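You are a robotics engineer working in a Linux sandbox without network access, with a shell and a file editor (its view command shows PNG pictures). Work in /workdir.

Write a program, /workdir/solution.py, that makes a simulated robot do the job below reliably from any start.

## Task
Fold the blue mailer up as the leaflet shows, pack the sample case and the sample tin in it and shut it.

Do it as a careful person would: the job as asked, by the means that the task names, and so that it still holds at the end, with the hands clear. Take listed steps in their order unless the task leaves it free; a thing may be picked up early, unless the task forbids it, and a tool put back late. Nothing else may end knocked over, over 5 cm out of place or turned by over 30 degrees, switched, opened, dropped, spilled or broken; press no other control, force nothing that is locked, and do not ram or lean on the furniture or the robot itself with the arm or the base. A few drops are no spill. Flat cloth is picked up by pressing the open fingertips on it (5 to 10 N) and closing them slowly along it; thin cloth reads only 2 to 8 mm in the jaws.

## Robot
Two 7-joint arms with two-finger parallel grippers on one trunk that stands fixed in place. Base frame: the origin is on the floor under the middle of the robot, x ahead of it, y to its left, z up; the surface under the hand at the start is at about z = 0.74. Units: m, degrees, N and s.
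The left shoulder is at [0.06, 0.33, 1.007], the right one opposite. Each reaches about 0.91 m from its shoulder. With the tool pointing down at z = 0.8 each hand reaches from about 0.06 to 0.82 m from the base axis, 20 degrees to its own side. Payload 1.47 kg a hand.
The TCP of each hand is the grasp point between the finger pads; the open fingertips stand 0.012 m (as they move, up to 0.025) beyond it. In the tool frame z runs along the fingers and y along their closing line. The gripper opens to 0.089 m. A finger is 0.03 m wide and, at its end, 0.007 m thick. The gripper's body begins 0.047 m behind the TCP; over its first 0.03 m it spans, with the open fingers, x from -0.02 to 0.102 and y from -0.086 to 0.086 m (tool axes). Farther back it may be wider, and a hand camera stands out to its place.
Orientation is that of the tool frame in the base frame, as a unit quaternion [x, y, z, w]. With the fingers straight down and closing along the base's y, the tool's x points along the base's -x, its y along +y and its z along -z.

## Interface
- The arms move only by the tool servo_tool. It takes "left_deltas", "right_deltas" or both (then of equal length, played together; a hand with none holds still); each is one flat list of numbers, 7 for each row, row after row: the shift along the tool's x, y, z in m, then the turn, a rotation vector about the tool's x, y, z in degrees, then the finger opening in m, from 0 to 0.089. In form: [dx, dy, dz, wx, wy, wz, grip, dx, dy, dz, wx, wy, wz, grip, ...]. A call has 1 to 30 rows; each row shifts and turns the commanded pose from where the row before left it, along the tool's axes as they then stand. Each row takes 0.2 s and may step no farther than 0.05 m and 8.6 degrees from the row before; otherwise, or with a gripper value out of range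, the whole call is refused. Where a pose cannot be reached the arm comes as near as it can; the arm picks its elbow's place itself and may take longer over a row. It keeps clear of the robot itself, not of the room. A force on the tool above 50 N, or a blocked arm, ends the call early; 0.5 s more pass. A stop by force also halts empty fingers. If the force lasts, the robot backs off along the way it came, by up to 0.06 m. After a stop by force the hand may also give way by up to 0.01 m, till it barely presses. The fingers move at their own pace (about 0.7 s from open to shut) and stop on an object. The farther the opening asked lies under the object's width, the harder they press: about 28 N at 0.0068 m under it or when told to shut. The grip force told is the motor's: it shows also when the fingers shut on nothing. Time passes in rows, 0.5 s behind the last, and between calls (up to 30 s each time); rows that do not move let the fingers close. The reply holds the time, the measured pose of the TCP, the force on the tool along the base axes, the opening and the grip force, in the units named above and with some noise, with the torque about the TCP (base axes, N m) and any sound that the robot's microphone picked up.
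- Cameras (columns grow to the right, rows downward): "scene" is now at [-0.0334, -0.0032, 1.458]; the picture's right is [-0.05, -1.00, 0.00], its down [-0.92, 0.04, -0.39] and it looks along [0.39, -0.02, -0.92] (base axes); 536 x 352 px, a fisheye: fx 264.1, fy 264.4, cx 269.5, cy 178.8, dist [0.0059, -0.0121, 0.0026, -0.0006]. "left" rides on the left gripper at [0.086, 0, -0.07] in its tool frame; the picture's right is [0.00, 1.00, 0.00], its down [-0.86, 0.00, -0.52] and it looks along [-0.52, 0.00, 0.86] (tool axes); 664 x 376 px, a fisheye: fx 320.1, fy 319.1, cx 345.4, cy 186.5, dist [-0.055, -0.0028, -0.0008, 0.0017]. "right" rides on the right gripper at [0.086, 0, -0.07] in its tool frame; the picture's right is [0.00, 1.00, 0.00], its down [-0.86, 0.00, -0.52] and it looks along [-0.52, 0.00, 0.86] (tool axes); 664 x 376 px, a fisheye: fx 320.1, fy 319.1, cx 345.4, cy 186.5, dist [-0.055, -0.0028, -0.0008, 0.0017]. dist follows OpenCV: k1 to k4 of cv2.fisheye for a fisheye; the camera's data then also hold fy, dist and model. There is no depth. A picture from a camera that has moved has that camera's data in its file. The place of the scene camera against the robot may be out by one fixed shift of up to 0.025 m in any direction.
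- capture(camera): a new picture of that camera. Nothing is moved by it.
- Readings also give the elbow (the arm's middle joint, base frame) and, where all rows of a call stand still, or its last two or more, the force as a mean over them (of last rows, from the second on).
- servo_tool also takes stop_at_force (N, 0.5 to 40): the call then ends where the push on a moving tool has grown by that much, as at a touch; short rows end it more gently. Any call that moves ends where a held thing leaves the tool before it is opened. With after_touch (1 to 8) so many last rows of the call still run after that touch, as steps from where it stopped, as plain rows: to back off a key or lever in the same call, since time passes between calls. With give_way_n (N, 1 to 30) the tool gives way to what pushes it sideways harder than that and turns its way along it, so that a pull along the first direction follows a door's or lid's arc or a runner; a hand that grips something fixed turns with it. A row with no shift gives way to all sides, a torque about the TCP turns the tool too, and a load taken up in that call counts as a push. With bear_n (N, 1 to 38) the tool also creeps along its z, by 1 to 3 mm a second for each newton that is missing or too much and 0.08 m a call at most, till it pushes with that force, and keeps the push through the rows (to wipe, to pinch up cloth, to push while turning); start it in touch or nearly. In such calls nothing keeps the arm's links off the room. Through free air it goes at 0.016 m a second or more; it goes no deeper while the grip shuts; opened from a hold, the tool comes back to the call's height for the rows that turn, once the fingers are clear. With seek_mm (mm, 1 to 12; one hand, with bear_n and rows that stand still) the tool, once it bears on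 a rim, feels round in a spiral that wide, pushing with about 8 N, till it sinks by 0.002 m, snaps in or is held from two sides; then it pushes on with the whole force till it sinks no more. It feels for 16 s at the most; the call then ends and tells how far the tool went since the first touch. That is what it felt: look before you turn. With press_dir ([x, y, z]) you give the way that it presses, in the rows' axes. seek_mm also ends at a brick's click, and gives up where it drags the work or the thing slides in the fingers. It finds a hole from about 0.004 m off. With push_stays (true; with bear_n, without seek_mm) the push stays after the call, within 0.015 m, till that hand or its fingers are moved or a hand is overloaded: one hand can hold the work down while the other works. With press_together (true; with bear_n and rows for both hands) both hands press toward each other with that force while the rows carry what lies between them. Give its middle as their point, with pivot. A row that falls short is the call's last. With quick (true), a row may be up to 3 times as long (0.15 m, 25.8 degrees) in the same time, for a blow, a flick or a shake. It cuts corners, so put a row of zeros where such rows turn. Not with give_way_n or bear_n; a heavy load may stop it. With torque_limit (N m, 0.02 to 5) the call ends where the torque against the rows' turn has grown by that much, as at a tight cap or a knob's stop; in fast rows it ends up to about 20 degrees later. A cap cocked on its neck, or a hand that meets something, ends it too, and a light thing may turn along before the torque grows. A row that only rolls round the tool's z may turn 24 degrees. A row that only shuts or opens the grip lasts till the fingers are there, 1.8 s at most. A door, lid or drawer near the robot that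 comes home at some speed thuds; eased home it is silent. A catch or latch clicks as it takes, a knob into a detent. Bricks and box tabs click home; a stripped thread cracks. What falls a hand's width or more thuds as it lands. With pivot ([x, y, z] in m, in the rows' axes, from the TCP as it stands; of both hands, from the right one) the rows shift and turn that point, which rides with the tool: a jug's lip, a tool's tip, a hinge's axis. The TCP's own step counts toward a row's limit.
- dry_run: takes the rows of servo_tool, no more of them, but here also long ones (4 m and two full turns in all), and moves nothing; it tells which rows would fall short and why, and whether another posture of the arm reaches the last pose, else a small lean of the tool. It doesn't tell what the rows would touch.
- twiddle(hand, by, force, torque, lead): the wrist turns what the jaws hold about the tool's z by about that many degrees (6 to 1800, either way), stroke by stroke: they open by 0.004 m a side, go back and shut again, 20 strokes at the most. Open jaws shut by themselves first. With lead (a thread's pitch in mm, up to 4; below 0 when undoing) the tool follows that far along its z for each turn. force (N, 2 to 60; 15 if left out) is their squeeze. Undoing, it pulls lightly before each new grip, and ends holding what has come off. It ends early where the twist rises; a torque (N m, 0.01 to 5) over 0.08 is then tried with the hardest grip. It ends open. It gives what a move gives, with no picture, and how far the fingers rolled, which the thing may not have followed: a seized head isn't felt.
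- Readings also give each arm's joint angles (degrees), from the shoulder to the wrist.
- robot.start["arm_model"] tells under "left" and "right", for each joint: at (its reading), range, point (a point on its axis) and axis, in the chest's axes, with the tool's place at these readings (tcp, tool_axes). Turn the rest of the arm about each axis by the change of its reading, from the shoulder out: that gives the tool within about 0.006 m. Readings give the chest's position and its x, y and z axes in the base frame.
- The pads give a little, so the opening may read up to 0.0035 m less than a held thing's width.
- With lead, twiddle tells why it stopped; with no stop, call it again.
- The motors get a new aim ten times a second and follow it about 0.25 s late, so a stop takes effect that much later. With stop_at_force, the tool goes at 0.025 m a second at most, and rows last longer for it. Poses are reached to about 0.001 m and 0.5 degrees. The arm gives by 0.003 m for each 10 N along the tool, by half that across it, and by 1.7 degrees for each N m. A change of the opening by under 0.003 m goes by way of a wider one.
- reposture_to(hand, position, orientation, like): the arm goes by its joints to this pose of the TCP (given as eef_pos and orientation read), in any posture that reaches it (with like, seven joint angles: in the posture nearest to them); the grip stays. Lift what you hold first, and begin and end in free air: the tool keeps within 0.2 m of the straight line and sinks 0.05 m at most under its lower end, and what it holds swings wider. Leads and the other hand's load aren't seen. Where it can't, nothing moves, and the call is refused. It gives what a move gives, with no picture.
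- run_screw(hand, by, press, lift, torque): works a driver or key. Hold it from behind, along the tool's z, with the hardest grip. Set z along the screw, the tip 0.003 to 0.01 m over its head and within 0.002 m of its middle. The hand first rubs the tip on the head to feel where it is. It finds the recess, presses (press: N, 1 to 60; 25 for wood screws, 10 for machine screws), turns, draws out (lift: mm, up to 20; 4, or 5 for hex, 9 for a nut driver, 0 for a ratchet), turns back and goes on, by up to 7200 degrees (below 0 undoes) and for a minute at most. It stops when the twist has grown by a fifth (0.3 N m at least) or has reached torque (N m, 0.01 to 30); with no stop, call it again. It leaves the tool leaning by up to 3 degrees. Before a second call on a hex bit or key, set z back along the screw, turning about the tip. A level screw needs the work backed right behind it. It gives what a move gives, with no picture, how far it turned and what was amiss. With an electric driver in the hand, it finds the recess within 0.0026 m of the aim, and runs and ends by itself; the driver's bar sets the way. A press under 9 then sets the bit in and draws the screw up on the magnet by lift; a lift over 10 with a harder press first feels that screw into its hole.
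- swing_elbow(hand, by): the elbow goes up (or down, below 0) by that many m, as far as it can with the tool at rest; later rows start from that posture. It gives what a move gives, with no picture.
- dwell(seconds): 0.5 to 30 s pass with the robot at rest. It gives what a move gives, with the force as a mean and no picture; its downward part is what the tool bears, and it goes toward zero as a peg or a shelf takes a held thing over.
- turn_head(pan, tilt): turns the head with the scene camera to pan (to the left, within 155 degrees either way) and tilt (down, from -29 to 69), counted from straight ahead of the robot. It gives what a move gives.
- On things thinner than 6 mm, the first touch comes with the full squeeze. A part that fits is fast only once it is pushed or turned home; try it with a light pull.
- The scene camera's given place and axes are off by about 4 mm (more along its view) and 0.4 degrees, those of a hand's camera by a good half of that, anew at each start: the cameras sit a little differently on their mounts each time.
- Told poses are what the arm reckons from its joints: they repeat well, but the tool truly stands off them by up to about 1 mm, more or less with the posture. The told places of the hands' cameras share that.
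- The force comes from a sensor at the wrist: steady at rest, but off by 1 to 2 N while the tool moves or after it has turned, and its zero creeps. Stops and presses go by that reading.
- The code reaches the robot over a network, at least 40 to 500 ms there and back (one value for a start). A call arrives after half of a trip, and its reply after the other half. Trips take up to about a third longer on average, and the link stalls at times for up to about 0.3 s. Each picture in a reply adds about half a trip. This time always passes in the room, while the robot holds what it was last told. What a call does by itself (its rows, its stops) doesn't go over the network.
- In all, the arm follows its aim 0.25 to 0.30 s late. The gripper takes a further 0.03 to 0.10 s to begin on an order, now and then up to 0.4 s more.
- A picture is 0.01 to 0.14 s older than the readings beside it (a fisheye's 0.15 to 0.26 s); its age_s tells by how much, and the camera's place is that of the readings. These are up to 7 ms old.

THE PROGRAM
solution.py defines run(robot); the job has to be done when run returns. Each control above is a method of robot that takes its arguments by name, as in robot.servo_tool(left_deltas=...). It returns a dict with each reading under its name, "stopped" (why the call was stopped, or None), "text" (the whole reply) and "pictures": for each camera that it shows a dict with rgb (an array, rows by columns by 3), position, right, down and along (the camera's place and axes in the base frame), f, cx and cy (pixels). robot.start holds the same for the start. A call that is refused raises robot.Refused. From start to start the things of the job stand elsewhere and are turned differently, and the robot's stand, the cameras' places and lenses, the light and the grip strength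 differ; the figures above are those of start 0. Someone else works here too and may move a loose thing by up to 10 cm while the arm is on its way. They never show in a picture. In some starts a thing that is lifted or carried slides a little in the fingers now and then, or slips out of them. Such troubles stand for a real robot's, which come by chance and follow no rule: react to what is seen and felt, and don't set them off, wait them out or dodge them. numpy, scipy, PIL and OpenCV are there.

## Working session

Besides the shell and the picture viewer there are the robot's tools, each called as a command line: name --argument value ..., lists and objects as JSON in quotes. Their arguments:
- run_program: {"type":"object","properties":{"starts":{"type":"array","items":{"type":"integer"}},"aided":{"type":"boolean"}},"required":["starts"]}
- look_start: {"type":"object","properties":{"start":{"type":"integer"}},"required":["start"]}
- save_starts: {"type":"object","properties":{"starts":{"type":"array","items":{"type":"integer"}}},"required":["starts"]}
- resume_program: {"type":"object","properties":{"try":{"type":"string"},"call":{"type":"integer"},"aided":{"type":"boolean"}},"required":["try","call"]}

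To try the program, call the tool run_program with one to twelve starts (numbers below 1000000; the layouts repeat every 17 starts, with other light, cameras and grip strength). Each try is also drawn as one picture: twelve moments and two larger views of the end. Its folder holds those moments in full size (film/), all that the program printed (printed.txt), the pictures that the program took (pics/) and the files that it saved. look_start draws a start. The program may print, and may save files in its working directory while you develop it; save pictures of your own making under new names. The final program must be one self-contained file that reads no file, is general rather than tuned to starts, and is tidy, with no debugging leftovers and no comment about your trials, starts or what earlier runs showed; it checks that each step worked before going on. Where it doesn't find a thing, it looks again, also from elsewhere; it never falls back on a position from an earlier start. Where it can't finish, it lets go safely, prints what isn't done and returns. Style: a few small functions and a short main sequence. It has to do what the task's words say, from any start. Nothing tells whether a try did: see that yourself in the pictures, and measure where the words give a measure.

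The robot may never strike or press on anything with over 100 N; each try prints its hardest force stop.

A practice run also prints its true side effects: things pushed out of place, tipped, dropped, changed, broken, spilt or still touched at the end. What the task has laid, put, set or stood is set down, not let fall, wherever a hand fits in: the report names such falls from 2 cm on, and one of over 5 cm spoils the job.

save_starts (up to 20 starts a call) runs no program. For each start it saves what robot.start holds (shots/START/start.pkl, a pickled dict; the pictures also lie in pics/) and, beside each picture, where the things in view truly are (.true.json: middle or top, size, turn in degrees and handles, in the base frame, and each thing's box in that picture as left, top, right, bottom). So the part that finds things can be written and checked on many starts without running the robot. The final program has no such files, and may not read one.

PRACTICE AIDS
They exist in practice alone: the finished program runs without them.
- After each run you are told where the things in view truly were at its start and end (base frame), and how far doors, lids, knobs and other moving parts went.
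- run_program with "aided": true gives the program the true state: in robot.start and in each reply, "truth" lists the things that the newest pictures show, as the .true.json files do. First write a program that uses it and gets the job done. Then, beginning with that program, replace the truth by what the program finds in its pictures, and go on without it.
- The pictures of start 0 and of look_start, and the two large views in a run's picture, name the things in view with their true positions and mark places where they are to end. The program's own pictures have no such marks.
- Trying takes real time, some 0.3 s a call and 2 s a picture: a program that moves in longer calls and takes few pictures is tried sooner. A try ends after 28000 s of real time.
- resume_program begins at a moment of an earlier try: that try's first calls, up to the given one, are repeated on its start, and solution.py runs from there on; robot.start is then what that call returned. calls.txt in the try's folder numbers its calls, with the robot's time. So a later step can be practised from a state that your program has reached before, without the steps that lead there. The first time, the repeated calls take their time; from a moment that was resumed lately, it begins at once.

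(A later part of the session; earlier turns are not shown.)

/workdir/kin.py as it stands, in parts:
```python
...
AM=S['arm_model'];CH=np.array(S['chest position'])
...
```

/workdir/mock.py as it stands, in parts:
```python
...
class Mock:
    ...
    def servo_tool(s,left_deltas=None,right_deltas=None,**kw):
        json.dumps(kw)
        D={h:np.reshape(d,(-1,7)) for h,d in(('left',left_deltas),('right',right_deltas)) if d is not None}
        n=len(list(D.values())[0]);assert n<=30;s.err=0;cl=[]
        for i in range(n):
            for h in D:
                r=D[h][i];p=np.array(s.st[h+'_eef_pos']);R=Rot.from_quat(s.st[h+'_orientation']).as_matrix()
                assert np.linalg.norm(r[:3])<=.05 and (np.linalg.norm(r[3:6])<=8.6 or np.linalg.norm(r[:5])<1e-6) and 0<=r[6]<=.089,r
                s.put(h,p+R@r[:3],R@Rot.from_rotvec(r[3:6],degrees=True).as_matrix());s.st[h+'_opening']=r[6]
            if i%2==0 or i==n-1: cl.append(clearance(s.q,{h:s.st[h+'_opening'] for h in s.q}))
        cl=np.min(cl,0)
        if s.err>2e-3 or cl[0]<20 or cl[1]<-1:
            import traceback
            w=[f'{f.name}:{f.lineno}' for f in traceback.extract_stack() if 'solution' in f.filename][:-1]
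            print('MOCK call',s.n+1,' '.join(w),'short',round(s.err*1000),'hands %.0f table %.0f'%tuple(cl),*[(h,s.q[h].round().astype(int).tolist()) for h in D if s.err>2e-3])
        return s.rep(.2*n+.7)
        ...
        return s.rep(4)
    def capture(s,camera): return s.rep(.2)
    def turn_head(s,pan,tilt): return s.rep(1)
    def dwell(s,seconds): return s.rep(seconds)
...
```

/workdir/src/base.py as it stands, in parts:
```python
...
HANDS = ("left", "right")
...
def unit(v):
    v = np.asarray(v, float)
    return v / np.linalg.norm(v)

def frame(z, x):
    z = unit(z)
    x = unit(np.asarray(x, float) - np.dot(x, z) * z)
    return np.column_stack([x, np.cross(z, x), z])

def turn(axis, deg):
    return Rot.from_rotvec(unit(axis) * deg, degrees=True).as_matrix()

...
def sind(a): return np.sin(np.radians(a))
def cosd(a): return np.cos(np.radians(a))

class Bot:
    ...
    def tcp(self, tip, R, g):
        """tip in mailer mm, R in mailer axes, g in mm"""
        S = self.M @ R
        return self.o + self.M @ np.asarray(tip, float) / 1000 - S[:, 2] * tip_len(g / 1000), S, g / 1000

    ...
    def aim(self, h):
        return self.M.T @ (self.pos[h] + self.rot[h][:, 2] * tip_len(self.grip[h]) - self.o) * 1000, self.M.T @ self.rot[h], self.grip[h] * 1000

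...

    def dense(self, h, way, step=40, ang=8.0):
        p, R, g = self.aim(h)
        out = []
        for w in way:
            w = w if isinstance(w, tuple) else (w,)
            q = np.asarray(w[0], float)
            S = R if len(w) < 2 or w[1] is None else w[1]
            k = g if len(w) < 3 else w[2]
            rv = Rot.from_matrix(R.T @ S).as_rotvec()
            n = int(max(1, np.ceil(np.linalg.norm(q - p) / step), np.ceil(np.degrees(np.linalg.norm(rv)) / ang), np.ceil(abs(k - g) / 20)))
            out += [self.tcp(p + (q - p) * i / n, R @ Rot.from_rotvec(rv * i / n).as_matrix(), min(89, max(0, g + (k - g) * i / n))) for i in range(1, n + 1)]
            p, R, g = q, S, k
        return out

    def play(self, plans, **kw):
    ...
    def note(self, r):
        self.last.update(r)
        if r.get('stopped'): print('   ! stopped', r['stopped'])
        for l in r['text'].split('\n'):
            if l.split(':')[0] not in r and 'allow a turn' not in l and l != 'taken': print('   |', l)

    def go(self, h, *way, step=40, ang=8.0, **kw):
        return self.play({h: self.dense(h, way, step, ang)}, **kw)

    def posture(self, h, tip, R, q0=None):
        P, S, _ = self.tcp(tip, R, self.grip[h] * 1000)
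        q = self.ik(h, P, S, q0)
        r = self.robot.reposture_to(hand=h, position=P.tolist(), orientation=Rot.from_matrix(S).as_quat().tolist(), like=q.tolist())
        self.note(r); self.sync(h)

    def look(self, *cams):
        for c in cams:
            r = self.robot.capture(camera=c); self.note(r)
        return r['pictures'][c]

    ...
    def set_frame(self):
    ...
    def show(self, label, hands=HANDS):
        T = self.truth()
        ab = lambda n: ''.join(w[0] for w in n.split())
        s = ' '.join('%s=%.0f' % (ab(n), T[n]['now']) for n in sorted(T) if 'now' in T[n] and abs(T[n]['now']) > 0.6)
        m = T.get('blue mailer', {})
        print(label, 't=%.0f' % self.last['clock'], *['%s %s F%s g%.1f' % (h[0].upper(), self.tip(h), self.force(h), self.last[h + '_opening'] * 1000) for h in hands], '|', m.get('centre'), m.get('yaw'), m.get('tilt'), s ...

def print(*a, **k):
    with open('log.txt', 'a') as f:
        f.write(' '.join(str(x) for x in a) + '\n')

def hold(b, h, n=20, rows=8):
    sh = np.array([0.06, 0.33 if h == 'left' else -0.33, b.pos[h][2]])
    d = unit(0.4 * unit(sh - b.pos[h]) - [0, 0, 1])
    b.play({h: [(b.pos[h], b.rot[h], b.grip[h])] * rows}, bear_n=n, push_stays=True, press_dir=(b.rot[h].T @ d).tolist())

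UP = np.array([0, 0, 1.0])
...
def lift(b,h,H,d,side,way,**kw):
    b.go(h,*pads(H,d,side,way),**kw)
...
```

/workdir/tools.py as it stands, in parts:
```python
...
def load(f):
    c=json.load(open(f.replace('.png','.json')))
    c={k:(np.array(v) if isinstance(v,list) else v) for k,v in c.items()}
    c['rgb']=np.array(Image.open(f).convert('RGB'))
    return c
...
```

View /workdir/start0/pics/000_scene.png

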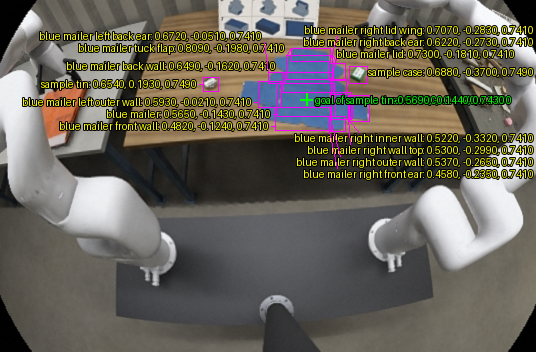

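```bash
cd /workdir; ls runs/012_start11 runs/012_start11/film runs/012_start11/pics; cat runs/012_start11/log.txt; cat runs/012_start8/log.txt; cat shots/8/pics/000_scene.true.json | head -c 5000
```

```text
runs/012_start11:
calls.txt
film
film.png
log.txt
pics
printed.txt
solution.py

runs/012_start11/film:
00_0s.png
01_7s.png
02_7s.png
03_14s.png
04_20s.png
05_27s.png
06_27s.png
07_33s.png
08_40s.png
09_46s.png
10_46s.png
11_51s.png

runs/012_start11/pics:
000_left.json
000_left.png
000_right.json
000_right.png
000_scene.json
000_scene.png
006_right.json
006_right.png
007_left.json
007_left.png
edge t=16 L [-99.9 181.5   2.7] F[-5.  -1.7  4.7] g70.7 R [100.6 180.9   2.8] F[ 4.3 -0.9  3.6] g71.7 | [0.451, -0.105, 0.741] -95.0 0 
arc t=18 L [-97.4 181.6  17.8] F[-5.8 -0.7  0.5] g70.4 R [ 98.8 179.7  19.7] F[ 6.  -0.1 -0.5] g71.7 | [0.45, -0.105, 0.742] -95.0 0 llw=14 rlw=16
arc t=20 L [-85.2 181.5  39.3] F[-4.8 -0.1  2.8] g70.7 R [ 85.6 180.3  40. ] F[ 5.  -1.2  1.6] g71.7 | [0.451, -0.105, 0.742] -95.0 0 llw=43 rlw=44
released t=22 L [-109.6  180.8   37.1] F[ 0.5 -0.3  0.4] g69.7 R [110.5 180.2  37.9] F[-0.2 -0.3 -0.2] g70.4 | [0.45, -0.106, 0.742] -95.0 0 llw=17 rlw=17
edge t=27 L [-179.6    2.2    2. ] F[-5.9 -0.1  7.1] g89.1 R [179.5   1.    2.2] F[ 6.7 -0.3  5. ] g89.1 | [0.45, -0.106, 0.741] -95.0 0 llw=17 rlw=17
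arc t=30 L [-170.4    0.6   35.8] F[-6.5 -0.7  2.4] g89.1 R [169.7  -0.1  36.8] F[ 6.4 -0.5  1.3] g88.7 | [0.449, -0.106, 0.741] -95.0 0 liw=16 llw=17 lwt=15 riw=15 rlw=17 row=1 rwt=15
arc t=31 L [-139.1    0.3   62.4] F[ 0.1 -0.9  0.2] g88.7 R [139.8   0.5  64. ] F[ 0.1 -0.4 -0.3] g88.4 | [0.449, -0.107, 0.742] -95.0 0 liw=11 lwt=2 riw=7 rwt=6
released t=33 L [-189.3    0.3   61.4] F[ 0.5 -0.4  0.5] g88.7 R [189.9  -0.3  61.3] F[-0.4 -0.4 -0.3] g88.4 | [0.449, -0.107, 0.742] -95.0 0 liw=11 llw=17 lwt=2 riw=7 rlw=17 rwt=6
hold t=40 L [-30.3  -1.3  10. ] F[ 3.2 -2.2 28.7] g83.3 R [188.3   0.4 121.8] F[ 0.2 -0.6 -0.2] g88.4 | [0.449, -0.107, 0.741] -95.0 0 liw=11 lwt=2 riw=7 rwt=6
edge t=46 L [-30.2  -1.6   9.9] F[ 3.7 -1.3 27.4] g83.3 R [ 45.8 -81.3   0.4] F[ -0.7 -32.7  19.4] g89.1 | [0.449, -0.107, 0.741] -95.0 0 liw=11 lwt=2 riw=7 rwt=6
arc t=49 L [-30.3  -1.6   9.9] F[ 2.6 -2.6 28.5] g83.3 R [ 46.1 -48.4  42.6] F[ 0.1 -0.4 -0.3] g88.4 | [0.449, -0.107, 0.741] -95.0 0 liw=11 lwt=2 riw=7 rwt=6
released t=51 L [-30.3  -1.6   9.9] F[ 2.7 -2.8 28.8] g83.3 R [ 46.5 -84.2  41.5] F[ 0.3  0.1 -0.4] g88.4 | [0.449, -0.107, 0.741] -95.0 0 liw=11 lwt=2 riw=7 rwt=6
hold t=14 L [-79.2 -50.9   2.3] F[ 2.9 -0.2 26.8] g84.8 R [190.2 -80.4 250.6] F[-0.1  0.1 -0.3] g88.8 | [0.517, -0.091, 0.742] -92.0 0 
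edge t=19 L [-79.  -50.9   2.3] F[ 2.6 -0.1 26.6] g84.8 R [ 95.5 -77.8   2. ] F[ 7.6 -0.1  5.6] g89.3 | [0.517, -0.091, 0.742] -92.0 0 
arc t=23 R [ 81.7 -78.3  35.6] F[ 6.8 -1.6  4.5] g89.3 | [0.517, -0.091, 0.741] -92.0 0 rfe=43
   released t=31 R [150.2 -79.4  11.4] F[-0.2 -0.  -0.2] g0.0 | [0.517, -0.091, 0.742] -92.0 0 lbe=1 low=1 rfe=27
fold 0 t=34 R [ 76.1 -79.   27.2] F[1.1 0.3 0. ] g0.0 | [0.518, -0.09, 0.742] -92.0 0 lbe=1 low=1 rfe=123
   released t=36 R [129.4 -78.6  11.4] F[0.  0.  0.2] g0.0 | [0.518, -0.09, 0.742] -92.0 0 lbe=1 low=1 rfe=62
fold 3 t=41 R [ 76.1 -78.7  27.1] F[0.8 0.6 0.2] g0.0 | [0.518, -0.09, 0.742] -92.0 0 lbe=1 low=1 rfe=122
   released t=43 R [130.1 -78.6  11.8] F[-0.1  0.3 -0.2] g0.0 | [0.518, -0.09, 0.742] -92.0 0 lbe=1 low=1 rfe=70
fold 6 t=52 R [ 76.4 -78.9  26.9] F[0.6 0.6 0.4] g0.0 | [0.518, -0.09, 0.742] -92.0 0 lbe=1 low=1 rfe=123
   released t=54 R [129.8 -79.1  11.2] F[-0.4 -0.  -0.4] g0.0 | [0.518, -0.09, 0.742] -92.0 0 lbe=1 low=1 rfe=72
fold 12 t=70 R [ 76.  -79.2  27. ] F[ 0.8 -0.1  0.7] g0.0 | [0.518, -0.09, 0.742] -92.0 0 lbe=1 rfe=123
   released t=72 R [130.  -79.5  10.9] F[-0.2 -0.1  0. ] g0.0 | [0.518, -0.09, 0.742] -92.0 0 lbe=1 rfe=73
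fold 30 t=105 R [ 76.3 -79.3  27.3] F[0.4 0.3 0.6] g0.0 | [0.518, -0.09, 0.742] -92.0 0 lbe=1 rfe=122
   released t=107 R [129.5 -79.1  11.1] F[-0.2  0.1  0.1] g0.0 | [0.518, -0.09, 0.742] -92.0 0 lbe=1 rfe=73
{"time_s": 0.0, "things": [{"name": "blue mailer", "centre": [0.517, -0.091, 0.741], "size": [0.186, 0.108, 0.003], "yaw": -92.0, "tilt": 0, "foot_top_z": [0.74, 0.743], "box": [238, 207, 297, 240]}, {"name": "sample case", "centre": [0.544, -0.394, 0.749], "size": [0.07, 0.045, 0.018], "yaw": -86.0, "tilt": 0, "foot_top_z": [0.74, 0.758], "box": [336, 195, 358, 211]}, {"name": "blue mailer inside", "top": [0.521, -0.091, 0.743], "size": [0.142, 0.081], "yaw": -92.0}, {"name": "sample tin", "centre": [0.657, 0.201, 0.749], "size": [0.052, 0.052, 0.018], "yaw": -97.0, "tilt": 0, "foot_top_z": [0.74, 0.758], "box": [177, 195, 191, 209]}, {"name": "blue mailer right front ear", "centre": [0.429, -0.201, 0.741], "handles": [[0.432, -0.219, 0.741]], "moves": "turns", "axis": [-1.0, 0.04, 0.0], "pivot": [0.428, -0.177, 0.741], "now": -0.0, "shut_open": [90.0, 0.0], "box": [296, 231, 314, 249]}, {"name": "blue mailer right inner wall", "centre": [0.51, -0.285, 0.741], "handles": [[0.509, -0.308, 0.741]], "moves": "turns", "axis": [-1.0, 0.04, 0.0], "pivot": [0.511, -0.254, 0.741], "now": 0.0, "shut_open": [90.0, 0.0], "box": [309, 204, 335, 230]}, {"name": "blue mailer right wall top", "centre": [0.511, -0.25, 0.741], "moves": "turns", "axis": [-1.0, 0.04, 0.0], "pivot": [0.511, -0.247, 0.741], "now": 0.0, "shut_open": [90.0, 0.0]}, {"name": "blue mailer right outer wall", "centre": [0.512, -0.215, 0.741], "moves": "turns", "axis": [-1.0, 0.04, 0.0], "pivot": [0.514, -0.184, 0.741], "now": -0.0, "shut_open": [90.0, 0.0], "box": [291, 205, 316, 233]}, {"name": "blue mailer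 front wall", "centre": [0.432, -0.087, 0.741], "moves": "turns", "axis": [0.04, 1.0, 0.0], "pivot": [0.463, -0.088, 0.741], "now": 0.0, "shut_open": [90.0, 0.0], "box": [242, 233, 300, 258]}, {"name": "blue mailer right back ear", "centre": [0.597, -0.208, 0.741], "handles": [[0.592, -0.226, 0.741]], "moves": "turns", "axis": [-1.0, 0.04, 0.0], "pivot": [0.6, -0.184, 0.741], "now": 0.0, "shut_open": [90.0, 0.0], "box": [286, 194, 303, 208]}, {"name": "blue mailer back wall", "centre": [0.603, -0.094, 0.741], "moves": "turns", "axis": [-0.04, -1.0, 0.0], "pivot": [0.571, -0.093, 0.741], "now": -0.0, "shut_open": [90.0, 0.0], "box": [238, 194, 290, 214]}]}
```

View /workdir/v/scenes0.png

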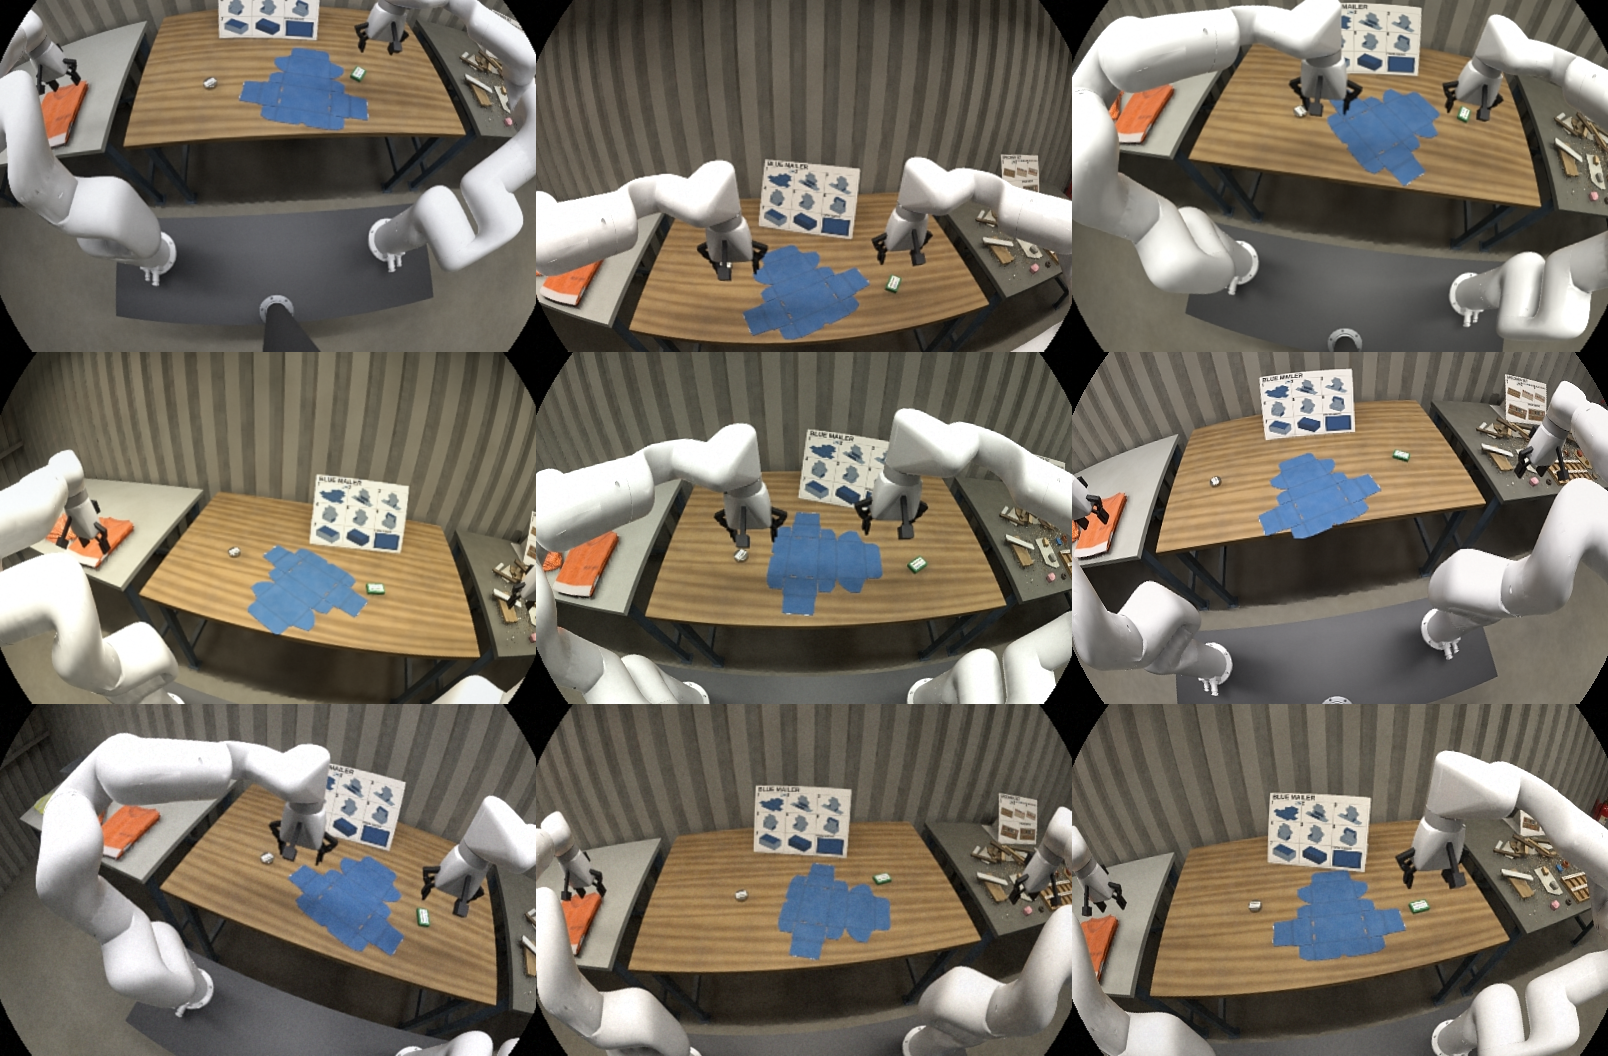

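View /workdir/runs/012_start11/film.png

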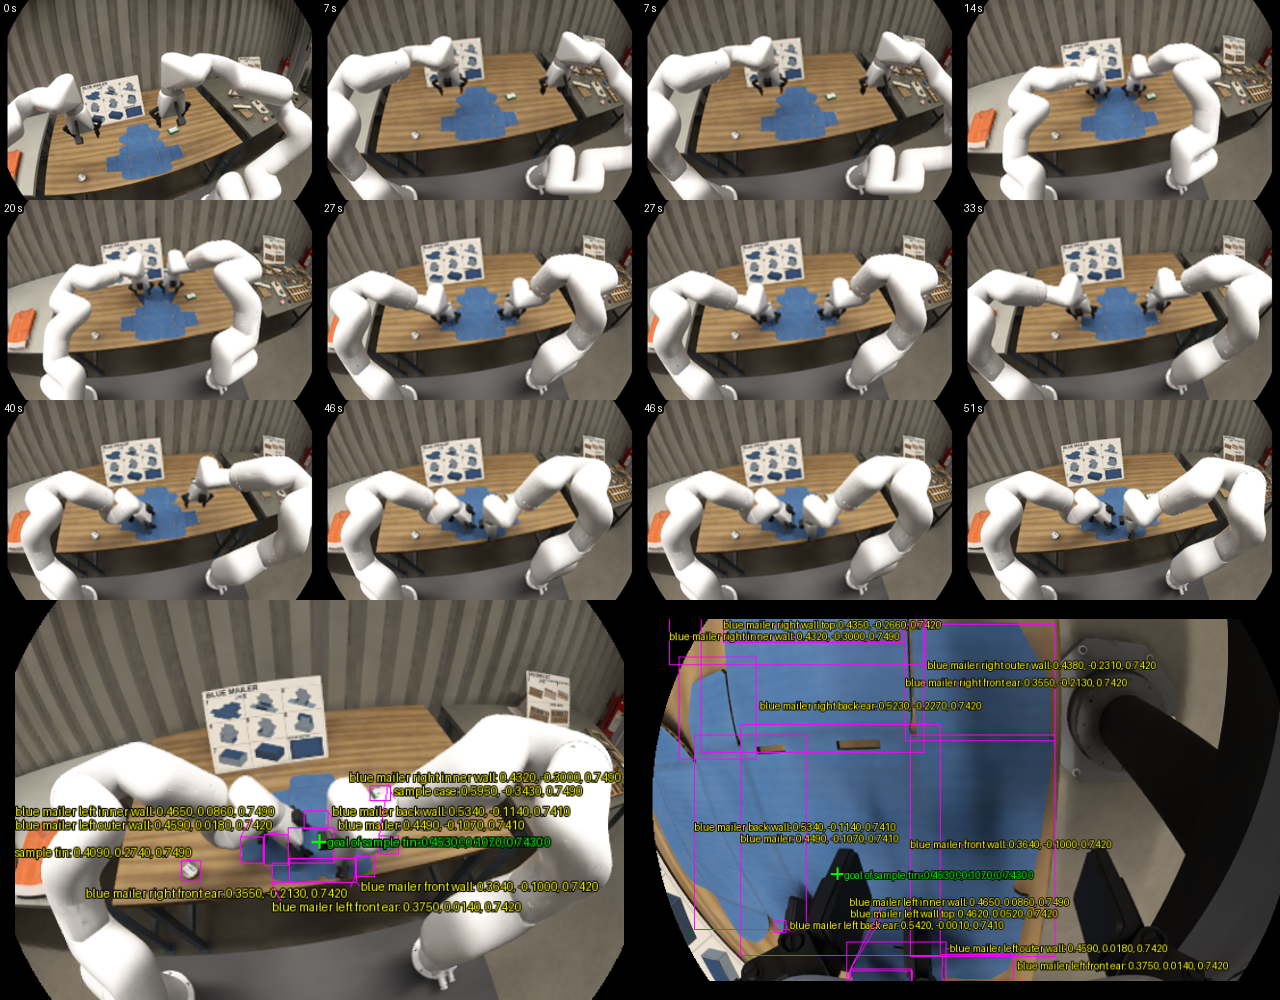

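```bash
cd /workdir
python3 - <<'E'
import json,glob,numpy as np
for n in range(17):
    T={}
    for f in glob.glob(f'shots/{n}/pics/*.true.json'):
        for t in json.load(open(f))['things']: T[t['name']]=t
    m=T.get('blue mailer');
    if not m: print(n,'none');continue
    a=np.radians(m['yaw']);R=np.array([[np.cos(a),np.sin(a)],[-np.sin(a),np.cos(a)]])
    print(n,m['centre'][:2],m['yaw'],*[(k[7:],T[k]['centre'][:2],(R@(np.array(T[k]['centre'][:2])-m['centre'][:2])*1000).round().tolist()) for k in('sample case','sample tin') if k in T])
E
cat kin.py | head -40
```

```text
0 [0.565, -0.143] -103.0 ('case', [0.688, -0.37], [194.0, 171.0]) ('tin', [0.654, 0.193], [-347.0, 11.0])
1 [0.528, -0.083] -67.0 ('case', [0.554, -0.393], [296.0, -97.0]) ('tin', [0.689, 0.225], [-221.0, 269.0])
2 [0.574, 0.002] -138.0 ('case', [0.724, -0.35], [124.0, 362.0]) ('tin', [0.619, 0.27], [-213.0, -169.0])
3 [0.69, 0.029] 61.0 ('case', [0.678, -0.218], [-222.0, -109.0]) ('tin', [0.74, 0.364], [317.0, 119.0])
4 [0.583, 0.009] 175.0 ('case', [0.527, -0.403], [20.0, 415.0]) ('tin', [0.579, 0.232], [23.0, -222.0])
5 [0.574, -0.057] -73.0 ('case', [0.767, -0.424], [407.0, 77.0]) ('tin', [0.767, 0.364], [-346.0, 308.0])
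6 [0.512, 0.005] -111.0 ('case', [0.571, -0.284], [249.0, 159.0]) ('tin', [0.604, 0.335], [-341.0, -32.0])
7 [0.621, -0.09] 164.0 ('case', [0.721, -0.379], [-176.0, 250.0]) ('tin', [0.681, 0.186], [18.0, -282.0])
8 [0.517, -0.091] -92.0 ('case', [0.544, -0.394], [302.0, 38.0]) ('tin', [0.657, 0.201], [-297.0, 130.0])
9 [0.477, -0.093] 29.0 ('case', [0.497, -0.286], [-76.0, -178.0]) ('tin', [0.492, 0.232], [171.0, 277.0])
10 [0.562, -0.114] 154.0 ('case', [0.492, -0.48], [-98.0, 360.0]) ('tin', [0.683, 0.192], [25.0, -328.0])
11 [0.451, -0.105] -95.0 ('case', [0.595, -0.343], [225.0, 164.0]) ('tin', [0.409, 0.274], [-374.0, -75.0])
12 [0.507, -0.112] -68.0 ('case', [0.468, -0.44], [290.0, -159.0]) ('tin', [0.486, 0.216], [-312.0, 103.0])
13 [0.597, -0.028] 143.0 ('case', [0.725, -0.355], [-299.0, 184.0]) ('tin', [0.464, 0.376], [349.0, -243.0])
14 [0.675, -0.05] 122.0 ('case', [0.591, -0.43], [-278.0, 273.0]) ('tin', [0.581, 0.282], [331.0, -96.0])
15 [0.529, -0.096] -113.0 ('case', [0.536, -0.392], [270.0, 122.0]) ('tin', [0.672, 0.278], [-400.0, -15.0])
16 [0.47, -0.192] -116.0 ('case', [0.57, -0.462], [199.0, 208.0]) ('tin', [0.566, 0.215], [-408.0, -92.0])
import pickle,numpy as np
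from scipy.spatial.transform import Rotation as Rot
from scipy.optimize import least_squares
S=pickle.load(open('/workdir/shots/0/start.pkl','rb'))
AM=S['arm_model'];CH=np.array(S['chest position'])
def rod(a,t):
    K=np.array([[0,-a[2],a[1]],[a[2],0,-a[0]],[-a[1],a[0],0]]);return np.eye(3)+np.sin(t)*K+(1-np.cos(t))*K@K
def fk(h,q,full=False):
    m=AM[h];R=np.eye(3);t=np.zeros(3);pts=[];axs=[]
    for i in range(7):
        p=np.array(m['point'][i]);a=np.array(m['axis'][i]);a/=np.linalg.norm(a)
        pts.append(R@p+t+CH);axs.append(R@a)
        Q=rod(a,np.radians(q[i]-m['at'][i]))
        t=t+R@(p-Q@p);R=R@Q
    P=R@np.array(m['tcp'])+t+CH;T=R@np.array(m['tool_axes']).T
    return (P,T,np.array(pts),np.array(axs)) if full else (P,T)
def ik(h,P,T,q0,w=1e-4):
    lo,hi=np.array(AM[h]['range']).T
    def f(q):
        p,R=fk(h,q);return np.r_[p-P,0.3*Rot.from_matrix(T.T@R).as_rotvec(),w*np.radians(q-q0)]
    r=least_squares(f,np.clip(q0,lo+1,hi-1),bounds=(lo,hi))
    return r.x,np.linalg.norm(r.fun[:6])
if __name__=='__main__':
    np.set_printoptions(precision=3,suppress=True)
    for h in('left','right'):
        for q in ([0]*7,[0,20,0,80,0,60,0],[30,20,0,80,0,60,0],[0,20,0,80,0,60,90],[0,20,0,80,30,60,0]):
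            p,R,pts,ax=fk(h,q,True);print(h,q,p,R[:,0],R[:,2])
            if not any(q):print(pts,ax)
    print(fk('right',[137.0, -57.1, -94.0, 107.6, -103.9, 59.8, -102.7]))
    for i in range(17):
        s=pickle.load(open(f'/workdir/shots/{i}/start.pkl','rb'));print(s['left_joint angles'],s['right_joint angles'])
```

```bash
cd /workdir; python3 -c "
import kin;print(kin.AM['left']['range'],kin.AM['right']['range'])"
cat > src/b2.py <<'E'

U, V = np.array([1.0, 0, 0]), np.array([0, 1.0, 0])
SIDE = {'left': 1, 'right': -1}
def wrap(a): return (a + 180) % 360 - 180
def lean(d, tau, x):
    """tool leaning toward d by tau, camera toward x"""
    return frame(-unit(d) * sind(tau) - UP * cosd(tau), x)
def touch(P, n, R, g=0):
    return P + n * (15 * abs(R[:, 0] @ n) + (g / 2 + 6.5) * abs(R[:, 1] @ n)), R, g
def on_flap(H, d, r, a, R, g=0, gap=0):
    n = d * sind(a) - UP * cosd(a)
    return touch(np.array([*H, 1.5]) + r * (d * cosd(a) + UP * sind(a)) + (1.5 + gap) * n, n, R, g)
def world(b):
    b.o = np.array([0, 0, 0.74]); b.M = np.eye(3)
def home(b):
    world(b)
    b.play({h: b.dense(h, [[420, 400 * SIDE[h], 300]]) for h in HANDS})
    for h in HANDS: b.posture(h, [380, 400 * SIDE[h], 230], frame(-UP, U))
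def slide(b, x, y, yaw):
    for _ in range(4):
        b.look('scene'); b.set_frame()
        da = wrap(yaw - np.degrees(np.arctan2(b.M[1, 0], b.M[0, 0])))
        P = np.array([0, 30, 0.0])
        Q = b.M.T @ (np.array([x, y, .74]) - b.o) * 1000 + turn(UP, da) @ P
        b.show('slide %.1f %s' % (da, Q - P))
        if abs(da) < 4 and np.linalg.norm(Q - P) < 12: return
        da = np.clip(da, -120, 120)
        h = 'right'
        away = b.M.T @ (b.o - [0.06, 0.33 * SIDE[h], .74])
        R = frame(-UP, V * np.sign(turn(UP, da / 2) @ V @ away))
        b.go(h, (P + 150 * UP, R, 80), P + 6 * UP)
        b.go(h, *[P + 6 * UP] * 6, bear_n=10); b.show('pressed')
        z = b.aim(h)[0][2]
        b.go(h, (Q + z * UP, turn(UP, da) @ R), step=15, ang=5, bear_n=10); b.show('slid')
        b.go(h, Q + 150 * UP)
E
cat > src/e9.py <<'E'
def nick(b, h, H, d, L, side):
    F = lambda *w, **k: lift(b, h, H, d, side, w, **k)
    F((L+7,60,3,89),(L+7,6,3,89)); F((L+7,-2,3,89),(L-4,-2,3,89),step=3); b.show('edge')
    F(*[(L*cosd(a)-4,L*sind(a)-1,3,89) for a in np.arange(3,46,3)]); b.show('arc')
    F((L+14,40,6,89),(L+25,70,20,89),(L+25,40,45,0),step=15); b.show('released')
def front(b):
    b.go('right', ([0,28,130], lean(V,20,V), 70), [0,26,10]); hold(b,'right',24); b.set_frame()
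    H=[30,-54]
    b.go('left', ([30,-150,150], lean(-V,3,-U), 89))
    nick(b,'left',H,-V,63,-U); b.set_frame()
    R=lean(-V,45,-U)
    b.go('left', ([30,-127,6.5],R,0),[30,-104,6.5], step=8); b.show('scoop')
    b.go('left', *[on_flap(H,-V,48,a,R) for a in range(20,91,10)]); b.show('90')
    b.go('left', *[on_flap(H,-V,48,a,R) for a in range(100,151,10)]); b.show('150')
    b.look('scene','left')
    b.note(b.robot.dwell(seconds=5)); b.show('held')
    b.go('left', *[on_flap(H,-V,48,a,R) for a in range(140,60,-15)]); b.show('released')
    b.play({'left':b.dense('left',[[0,-200,160]]),'right':b.dense('right',[[0,40,80],[0,220,160]])}); b.set_frame()
def back(b, tau):
    b.go('left', ([0,-26,130], lean(-V,tau,-V), 50), [0,-26,6+15*sind(tau)]); hold(b,'left',24); b.set_frame()
    b.go('right', ([0,260,150], lean(V,3,-U), 89))
    nick(b,'right',[0,221.7],V,56.3,-U); b.set_frame()
    L=lambda t: lean(V,t,-U)
    b.go('right', ([0,288,6.5],L(45),0),[0,265,6.5], step=8); b.show('scoop')
    for v,z,t in ((255,40,55),(238,85,65),(205,125,70),(165,150,70),(130,120,70),(105,80,70)):
        b.go('right', ([0,v,z],L(t),0), step=15); b.show('plough')
    H=[0,54]
    b.go('right', *[on_flap(H,V,50,a,L(65)) for a in range(70,101,10)],step=15); b.show('100')
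    b.look('scene','right')
    b.go('right', *[on_flap(H,V,50,a,L(65)) for a in range(105,126,5)]); b.show('125')
    b.go('right', *[on_flap(H,V,48,a,L(65)) for a in range(130,151,5)]); b.show('150')
    b.look('scene','right')
    b.note(b.robot.dwell(seconds=5)); b.show('held')
    b.go('right', *[on_flap(H,V,48,a,L(65)) for a in range(140,90,-15)],[0,150,45],[0,260,45],step=20); b.show('released')
    b.play({'right':b.dense('right',[[0,300,160]]),'left':b.dense('left',[[0,-30,90],[0,-200,160]])}); b.set_frame()
def run(robot):
    b = Bot(robot); robot.turn_head(pan=0, tilt=52)
    home(b); b.look('scene'); b.set_frame(); alpha = b.o[0] < 0.6
    slide(b, 0.55 if alpha else 0.58, -0.1, 180)
    if alpha:
        front(b); back(b, 0)
    else:
        b.go('right',[0,260,150]); back(b, 35)
    b.look('scene','left'); b.show('end')
E
cat src/base.py src/b2.py src/e9.py > solution.py
sed -i 's/def capture(s,camera): return s.rep(.2)/def capture(s,camera): return s.rep(.2)/' mock.py; timeout 500 python3 mock.py 10 7 | cut -c1-150 | head -50
```

```text
[[-175.0, 175.0], [-116.0, 118.0], [-175.0, 175.0], [-3.0, 181.0], [-175.0, 175.0], [-95.0, 178.0], [-175.0, 175.0]] [[-175.0, 175.0], [-116.0, 118.0], [-175.0, 175.0], [-3.0, 181.0], [-175.0, 175.0], [-95.0, 178.0], [-175.0, 175.0]]
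MOCK call 26 run:267 front:233 go:123 short 28 hands 367 table 18 ('right', [-59, 86, 84, 123, -94, 62, -175])
MOCK call 27 run:267 front:233 hold:165 short 29 hands 485 table 18 ('right', [-59, 86, 84, 123, -94, 62, -175])
MOCK call 29 run:267 front:236 nick:229 <lambda>:228 lift:186 go:123 short 0 hands 19 table 15
MOCK call 30 run:267 front:236 nick:229 <lambda>:228 lift:186 go:123 short 0 hands 9 table 7
MOCK call 31 run:267 front:236 nick:230 <lambda>:228 lift:186 go:123 short 0 hands 3 table 12
MOCK call 32 run:267 front:236 nick:231 <lambda>:228 lift:186 go:123 short 0 hands 13 table 18
MOCK call 40 run:267 front:244 short 63 hands 118 table 48 ('left', [-11, 55, 37, 61, 15, 81, -15]) ('right', [-69, 118, 129, 136, -83, 121, -175])
MOCK call 43 run:267 back:247 go:123 short 158 hands 135 table 16 ('right', [-8, 118, 175, 115, -17, 178, -175])
MOCK call 44 run:267 back:248 nick:229 <lambda>:228 lift:186 go:123 short 278 hands 159 table 16 ('right', [-6, 118, 175, 114, -20, 178, -175])
MOCK call 45 run:267 back:248 nick:229 <lambda>:228 lift:186 go:123 short 287 hands 151 table 16 ('right', [-5, 118, 175, 113, -22, 178, -175])
MOCK call 46 run:267 back:248 nick:230 <lambda>:228 lift:186 go:123 short 283 hands 141 table 16 ('right', [-3, 118, 175, 113, -24, 178, -175])
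MOCK call 47 run:267 back:248 nick:231 <lambda>:228 lift:186 go:123 short 343 hands 149 table 16 ('right', [-8, 118, 175, 137, -23, 178, -175])
MOCK call 48 run:267 back:250 go:123 short 363 hands 204 table 16 ('right', [-3, 118, 175, 142, -29, 178, -175])
MOCK call 49 run:267 back:252 go:123 short 370 hands 202 table 16 ('right', [4, 118, 175, 156, -41, 178, -175])
MOCK call 50 run:267 back:252 go:123 short 345 hands 154 table 16 ('right', [40, 118, 175, 181, 52, 176, -44])
MOCK call 51 run:267 back:252 go:123 short 287 hands 157 table 16 ('right', [40, 118, 175, 181, 57, 178, -38])
MOCK call 52 run:267 back:252 go:123 short 275 hands 159 table 16 ('right', [42, 118, 175, 181, 65, 178, -29])
MOCK call 53 run:267 back:252 go:123 short 292 hands 163 table 16 ('right', [44, 118, 175, 181, 63, 178, -30])
MOCK call 54 run:267 back:252 go:123 short 320 hands 167 table 16 ('right', [45, 118, 175, 181, 57, 178, -35])
MOCK call 55 run:267 back:254 go:123 short 354 hands 169 table 16 ('right', [47, 118, 175, 181, 53, 178, -39])
MOCK call 58 run:267 back:256 go:123 short 367 hands 173 table 16 ('right', [48, 118, 175, 181, 53, 178, -39])
MOCK call 59 run:267 back:257 go:123 short 381 hands 175 table 16 ('right', [48, 118, 175, 181, 53, 178, -39])
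MOCK call 63 run:267 back:260 go:123 short 376 hands 158 table 16 ('right', [42, 118, 175, 181, 44, 171, -51])
MOCK call 64 run:267 back:261 short 298 hands 172 table 44 ('left', [21, 38, 5, 71, -3, 71, 90]) ('right', [35, 118, 175, 181, 71, 178, -27])
mock ok 10 66 calls 129 s
mock ok 7 52 calls 92 s
```

```bash
cd /workdir; python3 - <<'E'
s=open('src/base.py').read()
old=s[s.index("            rv = Rot.from_matrix(R.T @ S).as_rotvec()\n"):s.index("            p, R, g = q, S, k")]
new='''            a, c = self.attitude(h, p, R), self.attitude(h, q, S)
            n = int(max(1, np.ceil(np.linalg.norm(q - p) / step), np.ceil(1.2 * np.linalg.norm(c - a) / ang), np.ceil(abs(k - g) / 20)))
            for t in np.arange(1, n + 1) / n:
                e = a + (c - a) * t
                T = Rot.from_rotvec([*e[:2], 0], degrees=True).as_matrix() @ frame([0, 0, -1], [cosd(e[2]), sind(e[2]), 0])
                out.append(self.tcp(p + (q - p) * t, T, min(89, max(0, g + (k - g) * t))))
'''
s=s.replace(old,new)
s=s.replace("    def dense(self",'''    def attitude(self, h, tip, R):
        """lean (two numbers) and roll of the tool; the roll is unwrapped round the middle of the wrist's range"""
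        axis = np.cross([0, 0, -1], R[:, 2]) + 1e-12
        swing = unit(axis) * np.degrees(np.arctan2(np.linalg.norm(axis), -R[2, 2]))
        x = Rot.from_rotvec(-swing, degrees=True).apply(R[:, 0])
        away = tip + self.M.T @ (self.o - [0.06, 0.33 if h == 'left' else -0.33, 0]) * 1000
        return np.array([*swing[:2], np.angle(complex(*(self.M @ away)[:2]), deg=True) - np.angle(complex(*self.M[:2, 0]), deg=True) + np.angle(complex(*x[:2]) / complex(*away[:2]), deg=True)])

    def dense(self''')
open('src/base.py','w').write(s)
s=open('mock.py').read()
s=s.replace("        for i in range(n):\n            for h in D:","""        if 'bear_n' in kw:
            h0=list(D)[0];p0=np.array(s.st[h0+'_eef_pos']);R0=Rot.from_quat(s.st[h0+'_orientation'])
        for i in range(n):\n            for h in D:""")
s=s.replace("        cl=np.min(cl,0)\n","""        if 'bear_n' in kw:
            p1=np.array(s.st[h0+'_eef_pos']);dR=Rot.from_quat(s.st[h0+'_orientation'])*R0.inv()
            for t in s.st['truth']:
                if 'mailer' in t['name']:
                    for k in('centre','pivot'):
                        if k in t: t[k]=[*(dR.apply(t[k]-p0)+p1)[:2],t[k][2]]
                    if 'yaw' in t: t['yaw']+=dR.as_rotvec(degrees=True)[2]
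        cl=np.min(cl,0)\n""")
open('mock.py','w').write(s)
s=open('src/e9.py').read()
s=s.replace("3,89)","4,70)").replace("6,89)","6,70)").replace("20,89)","20,70)").replace("lean(V,20,V), 70), [0,26,10]","lean(V,32,V), 70), [0,24,14]")
open('src/e9.py','w').write(s)
E
cat src/base.py src/b2.py src/e9.py > solution.py; timeout 500 python3 mock.py 10 7 | cut -c1-150 | head -30
```

```text
MOCK call 19 run:278 front:247 nick:241 <lambda>:239 lift:197 go:134 short 0 hands 16 table 11
MOCK call 47 run:278 back:268 go:134 short 0 hands 17 table 8
mock ok 10 54 calls 119 s
mock ok 7 38 calls 71 s
```

run_program --starts '[10,7]' --aided true

```text
start 10: the program ran to its end; ended at 168 s after 68 calls; force stops 0; side effects: none; picture: runs/013_start10/film.png
truly, at the start (base frame, m): blue mailer middle [0.562, -0.114, 0.741], turned 154.0 degrees; sample case middle [0.492, -0.48, 0.749], turned 8.0 degrees; blue mailer inside top [0.56, -0.117, 0.743], turned 154.0 degrees; sample tin middle [0.683, 0.192, 0.749], turned -119.0 degrees; blue mailer right lid wing middle [0.393, -0.22, 0.741], turned to 0.0 degrees (shut 90.0, open 0.0); blue mailer lid middle [0.488, -0.266, 0.741], turned to -0.0 degrees (shut 90.0, open 0.0); blue mailer right back ear middle [0.423, -0.14, 0.741], turned to 0.0 degrees (shut 90.0, open 0.0); blue mailer tuck flap middle [0.453, -0.338, 0.741], turned to -0.0 degrees (shut 90.0, open 0.0); blue mailer back wall middle [0.525, -0.191, 0.741], turned to -0.0 degrees (shut 90.0, open 0.0); blue mailer right outer wall middle [0.449, -0.059, 0.741], turned to -0.0 degrees (shut 90.0, open 0.0); blue mailer right wall top middle [0.418, -0.044, 0.741], turned to 0.0 degrees (shut 90.0, open 0.0); blue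 mailer left lid wing middle [0.583, -0.312, 0.741], turned to 0.0 degrees (shut 90.0, open 0.0); blue mailer right inner wall middle [0.387, -0.029, 0.741], turned to 0.0 degrees (shut 90.0, open 0.0); blue mailer left back ear middle [0.628, -0.239, 0.741], turned to 0.0 degrees (shut 90.0, open 0.0); blue mailer right front ear middle [0.496, 0.012, 0.741], turned to -0.0 degrees (shut 90.0, open 0.0); blue mailer front wall middle [0.599, -0.037, 0.741], turned to 0.0 degrees (shut 90.0, open 0.0)
truly, at the end (base frame, m): blue mailer middle [0.563, -0.11, 0.742], turned 154.0 degrees; sample case middle [0.492, -0.48, 0.749], turned 8.0 degrees; blue mailer inside top [0.562, -0.113, 0.743], turned 154.0 degrees; sample tin middle [0.683, 0.192, 0.749], turned -119.0 degrees; blue mailer front wall middle [0.601, -0.033, 0.742], turned to 0.9 degrees (shut 90.0, open 0.0); blue mailer tuck flap middle [0.454, -0.334, 0.742], turned to -0.0 degrees (shut 90.0, open 0.0); blue mailer back wall middle [0.526, -0.187, 0.741], turned to 0.0 degrees (shut 90.0, open 0.0); blue mailer right outer wall middle [0.451, -0.055, 0.742], turned to 0.2 degrees (shut 90.0, open 0.0); blue mailer right front ear middle [0.498, 0.016, 0.742], turned to 0.2 degrees (shut 90.0, open 0.0); blue mailer left front ear middle [0.703, -0.084, 0.742], turned to 0.4 degrees (shut 90.0, open 0.0); blue mailer left outer wall middle [0.676, -0.165, 0.742], turned to 0.3 degrees (shut 90.0, open 0.0); blue mailer lid middle [0.489, -0.262, 0.742], turned to 0.0 degrees (shut 90.0, open 0.0); blue mailer right back ear middle [0.424, -0.135, 0.742], turned to 0.1 degrees (shut 90.0, open 0.0); blue mailer right wall top middle [0.42, -0.039, 0.742], turned to -0.1 degrees (shut 90.0, open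 0.0); blue mailer left back ear middle [0.629, -0.235, 0.742], turned to 0.3 degrees (shut 90.0, open 0.0); blue mailer left wall top middle [0.707, -0.18, 0.742], turned to -0.0 degrees (shut 90.0, open 0.0)
truly, parts that move: blue mailer right lid wing turns from 90 (shut) to 0 (open) degrees: 0 at the start, 0 to 0 on the way, 0 at the end; blue mailer lid turns from 90 (shut) to 0 (open) degrees: -0 at the start, -0.2 to 8.7 on the way, 0 at the end; blue mailer right back ear turns from 90 (shut) to 0 (open) degrees: 0 at the start, 0 to 0.2 on the way, 0.1 at the end; blue mailer tuck flap turns from 90 (shut) to 0 (open) degrees: -0 at the start, -0.1 to 11.5 on the way, -0 at the end; blue mailer back wall turns from 90 (shut) to 0 (open) degrees: -0 at the start, -0 to 0.1 on the way, 0 at the end; blue mailer right outer wall turns from 90 (shut) to 0 (open) degrees: -0 at the start, -0 to 0.6 on the way, 0.2 at the end; blue mailer right wall top turns from 90 (shut) to 0 (open) degrees: 0 at the start, -0.1 to 0 on the way, -0.1 at the end; blue mailer left lid wing turns from 90 (shut) to 0 (open) degrees: 0 at the start, 0 to 0 on the way, 0 at the end

start 7: the program ran to its end; ended at 95 s after 52 calls; force stops 1, the hardest at 50 N; side effects: none; picture: runs/013_start7/film.png
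truly, at the start (base frame, m): blue mailer middle [0.621, -0.09, 0.741], turned 164.0 degrees; sample case middle [0.721, -0.379, 0.749], turned 103.0 degrees; blue mailer inside top [0.62, -0.094, 0.743], turned 164.0 degrees; sample tin middle [0.681, 0.186, 0.749], turned 105.0 degrees
truly, at the end (base frame, m): blue mailer middle [0.596, -0.095, 0.742], turned 170.0 degrees; sample case middle [0.721, -0.379, 0.749], turned 103.0 degrees; blue mailer inside top [0.595, -0.099, 0.743], turned 170.0 degrees; sample tin middle [0.681, 0.186, 0.749], turned 105.0 degrees; blue mailer front wall middle [0.611, -0.011, 0.742], turned to 0.2 degrees (shut 90.0, open 0.0); blue mailer tuck flap middle [0.552, -0.341, 0.742], turned to 0.0 degrees (shut 90.0, open 0.0); blue mailer right front ear middle [0.499, 0.008, 0.742], turned to 0.2 degrees (shut 90.0, open 0.0); blue mailer right outer wall middle [0.473, -0.073, 0.742], turned to 0.1 degrees (shut 90.0, open 0.0); blue mailer left front ear middle [0.723, -0.032, 0.742], turned to 0.2 degrees (shut 90.0, open 0.0); blue mailer back wall middle [0.581, -0.179, 0.742], turned to 0.1 degrees (shut 90.0, open 0.0); blue mailer left outer wall middle [0.719, -0.117, 0.742], turned to 0.1 degrees (shut 90.0, open 0.0); blue mailer lid middle [0.566, -0.262, 0.742], turned to -0.1 degrees (shut 90.0, open 0.0); blue mailer right wall top middle [0.439, -0.067, 0.742], turned to 0.0 degrees (shut 90.0, open 0.0); blue mailer right back ear middle [0.469, -0.158, 0.742], turned to 0.1 degrees (shut 90.0, open 0.0); blue mailer left wall top middle [0.753, -0.123, 0.742], turned to -0.0 degrees (shut 90.0, open 0.0); blue mailer left lid wing middle [0.67, -0.28, 0.742], turned to 0.0 degrees (shut 90.0, open 0.0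)
truly, parts that move: blue mailer tuck flap turns from 90 (shut) to 0 (open) degrees: -0 at the start, -0 to 12.4 on the way, 0 at the end; blue mailer right lid wing turns from 90 (shut) to 0 (open) degrees: 0 at the start, 0 to 0 on the way, 0 at the end; blue mailer lid turns from 90 (shut) to 0 (open) degrees: -0 at the start, -0.2 to 9.9 on the way, -0.1 at the end; blue mailer right back ear turns from 90 (shut) to 0 (open) degrees: 0 at the start, 0 to 0.1 on the way, 0.1 at the end; blue mailer left lid wing turns from 90 (shut) to 0 (open) degrees: 0 at the start, 0 to 0 on the way, 0 at the end; blue mailer back wall turns from 90 (shut) to 0 (open) degrees: -0 at the start, -0 to 0.1 on the way, 0.1 at the end; blue mailer right wall top turns from 90 (shut) to 0 (open) degrees: 0 at the start, 0 to 0 on the way, 0 at the end; blue mailer right outer wall turns from 90 (shut) to 0 (open) degrees: -0 at the start, -0 to 0.2 on the way, 0.1 at the end
```

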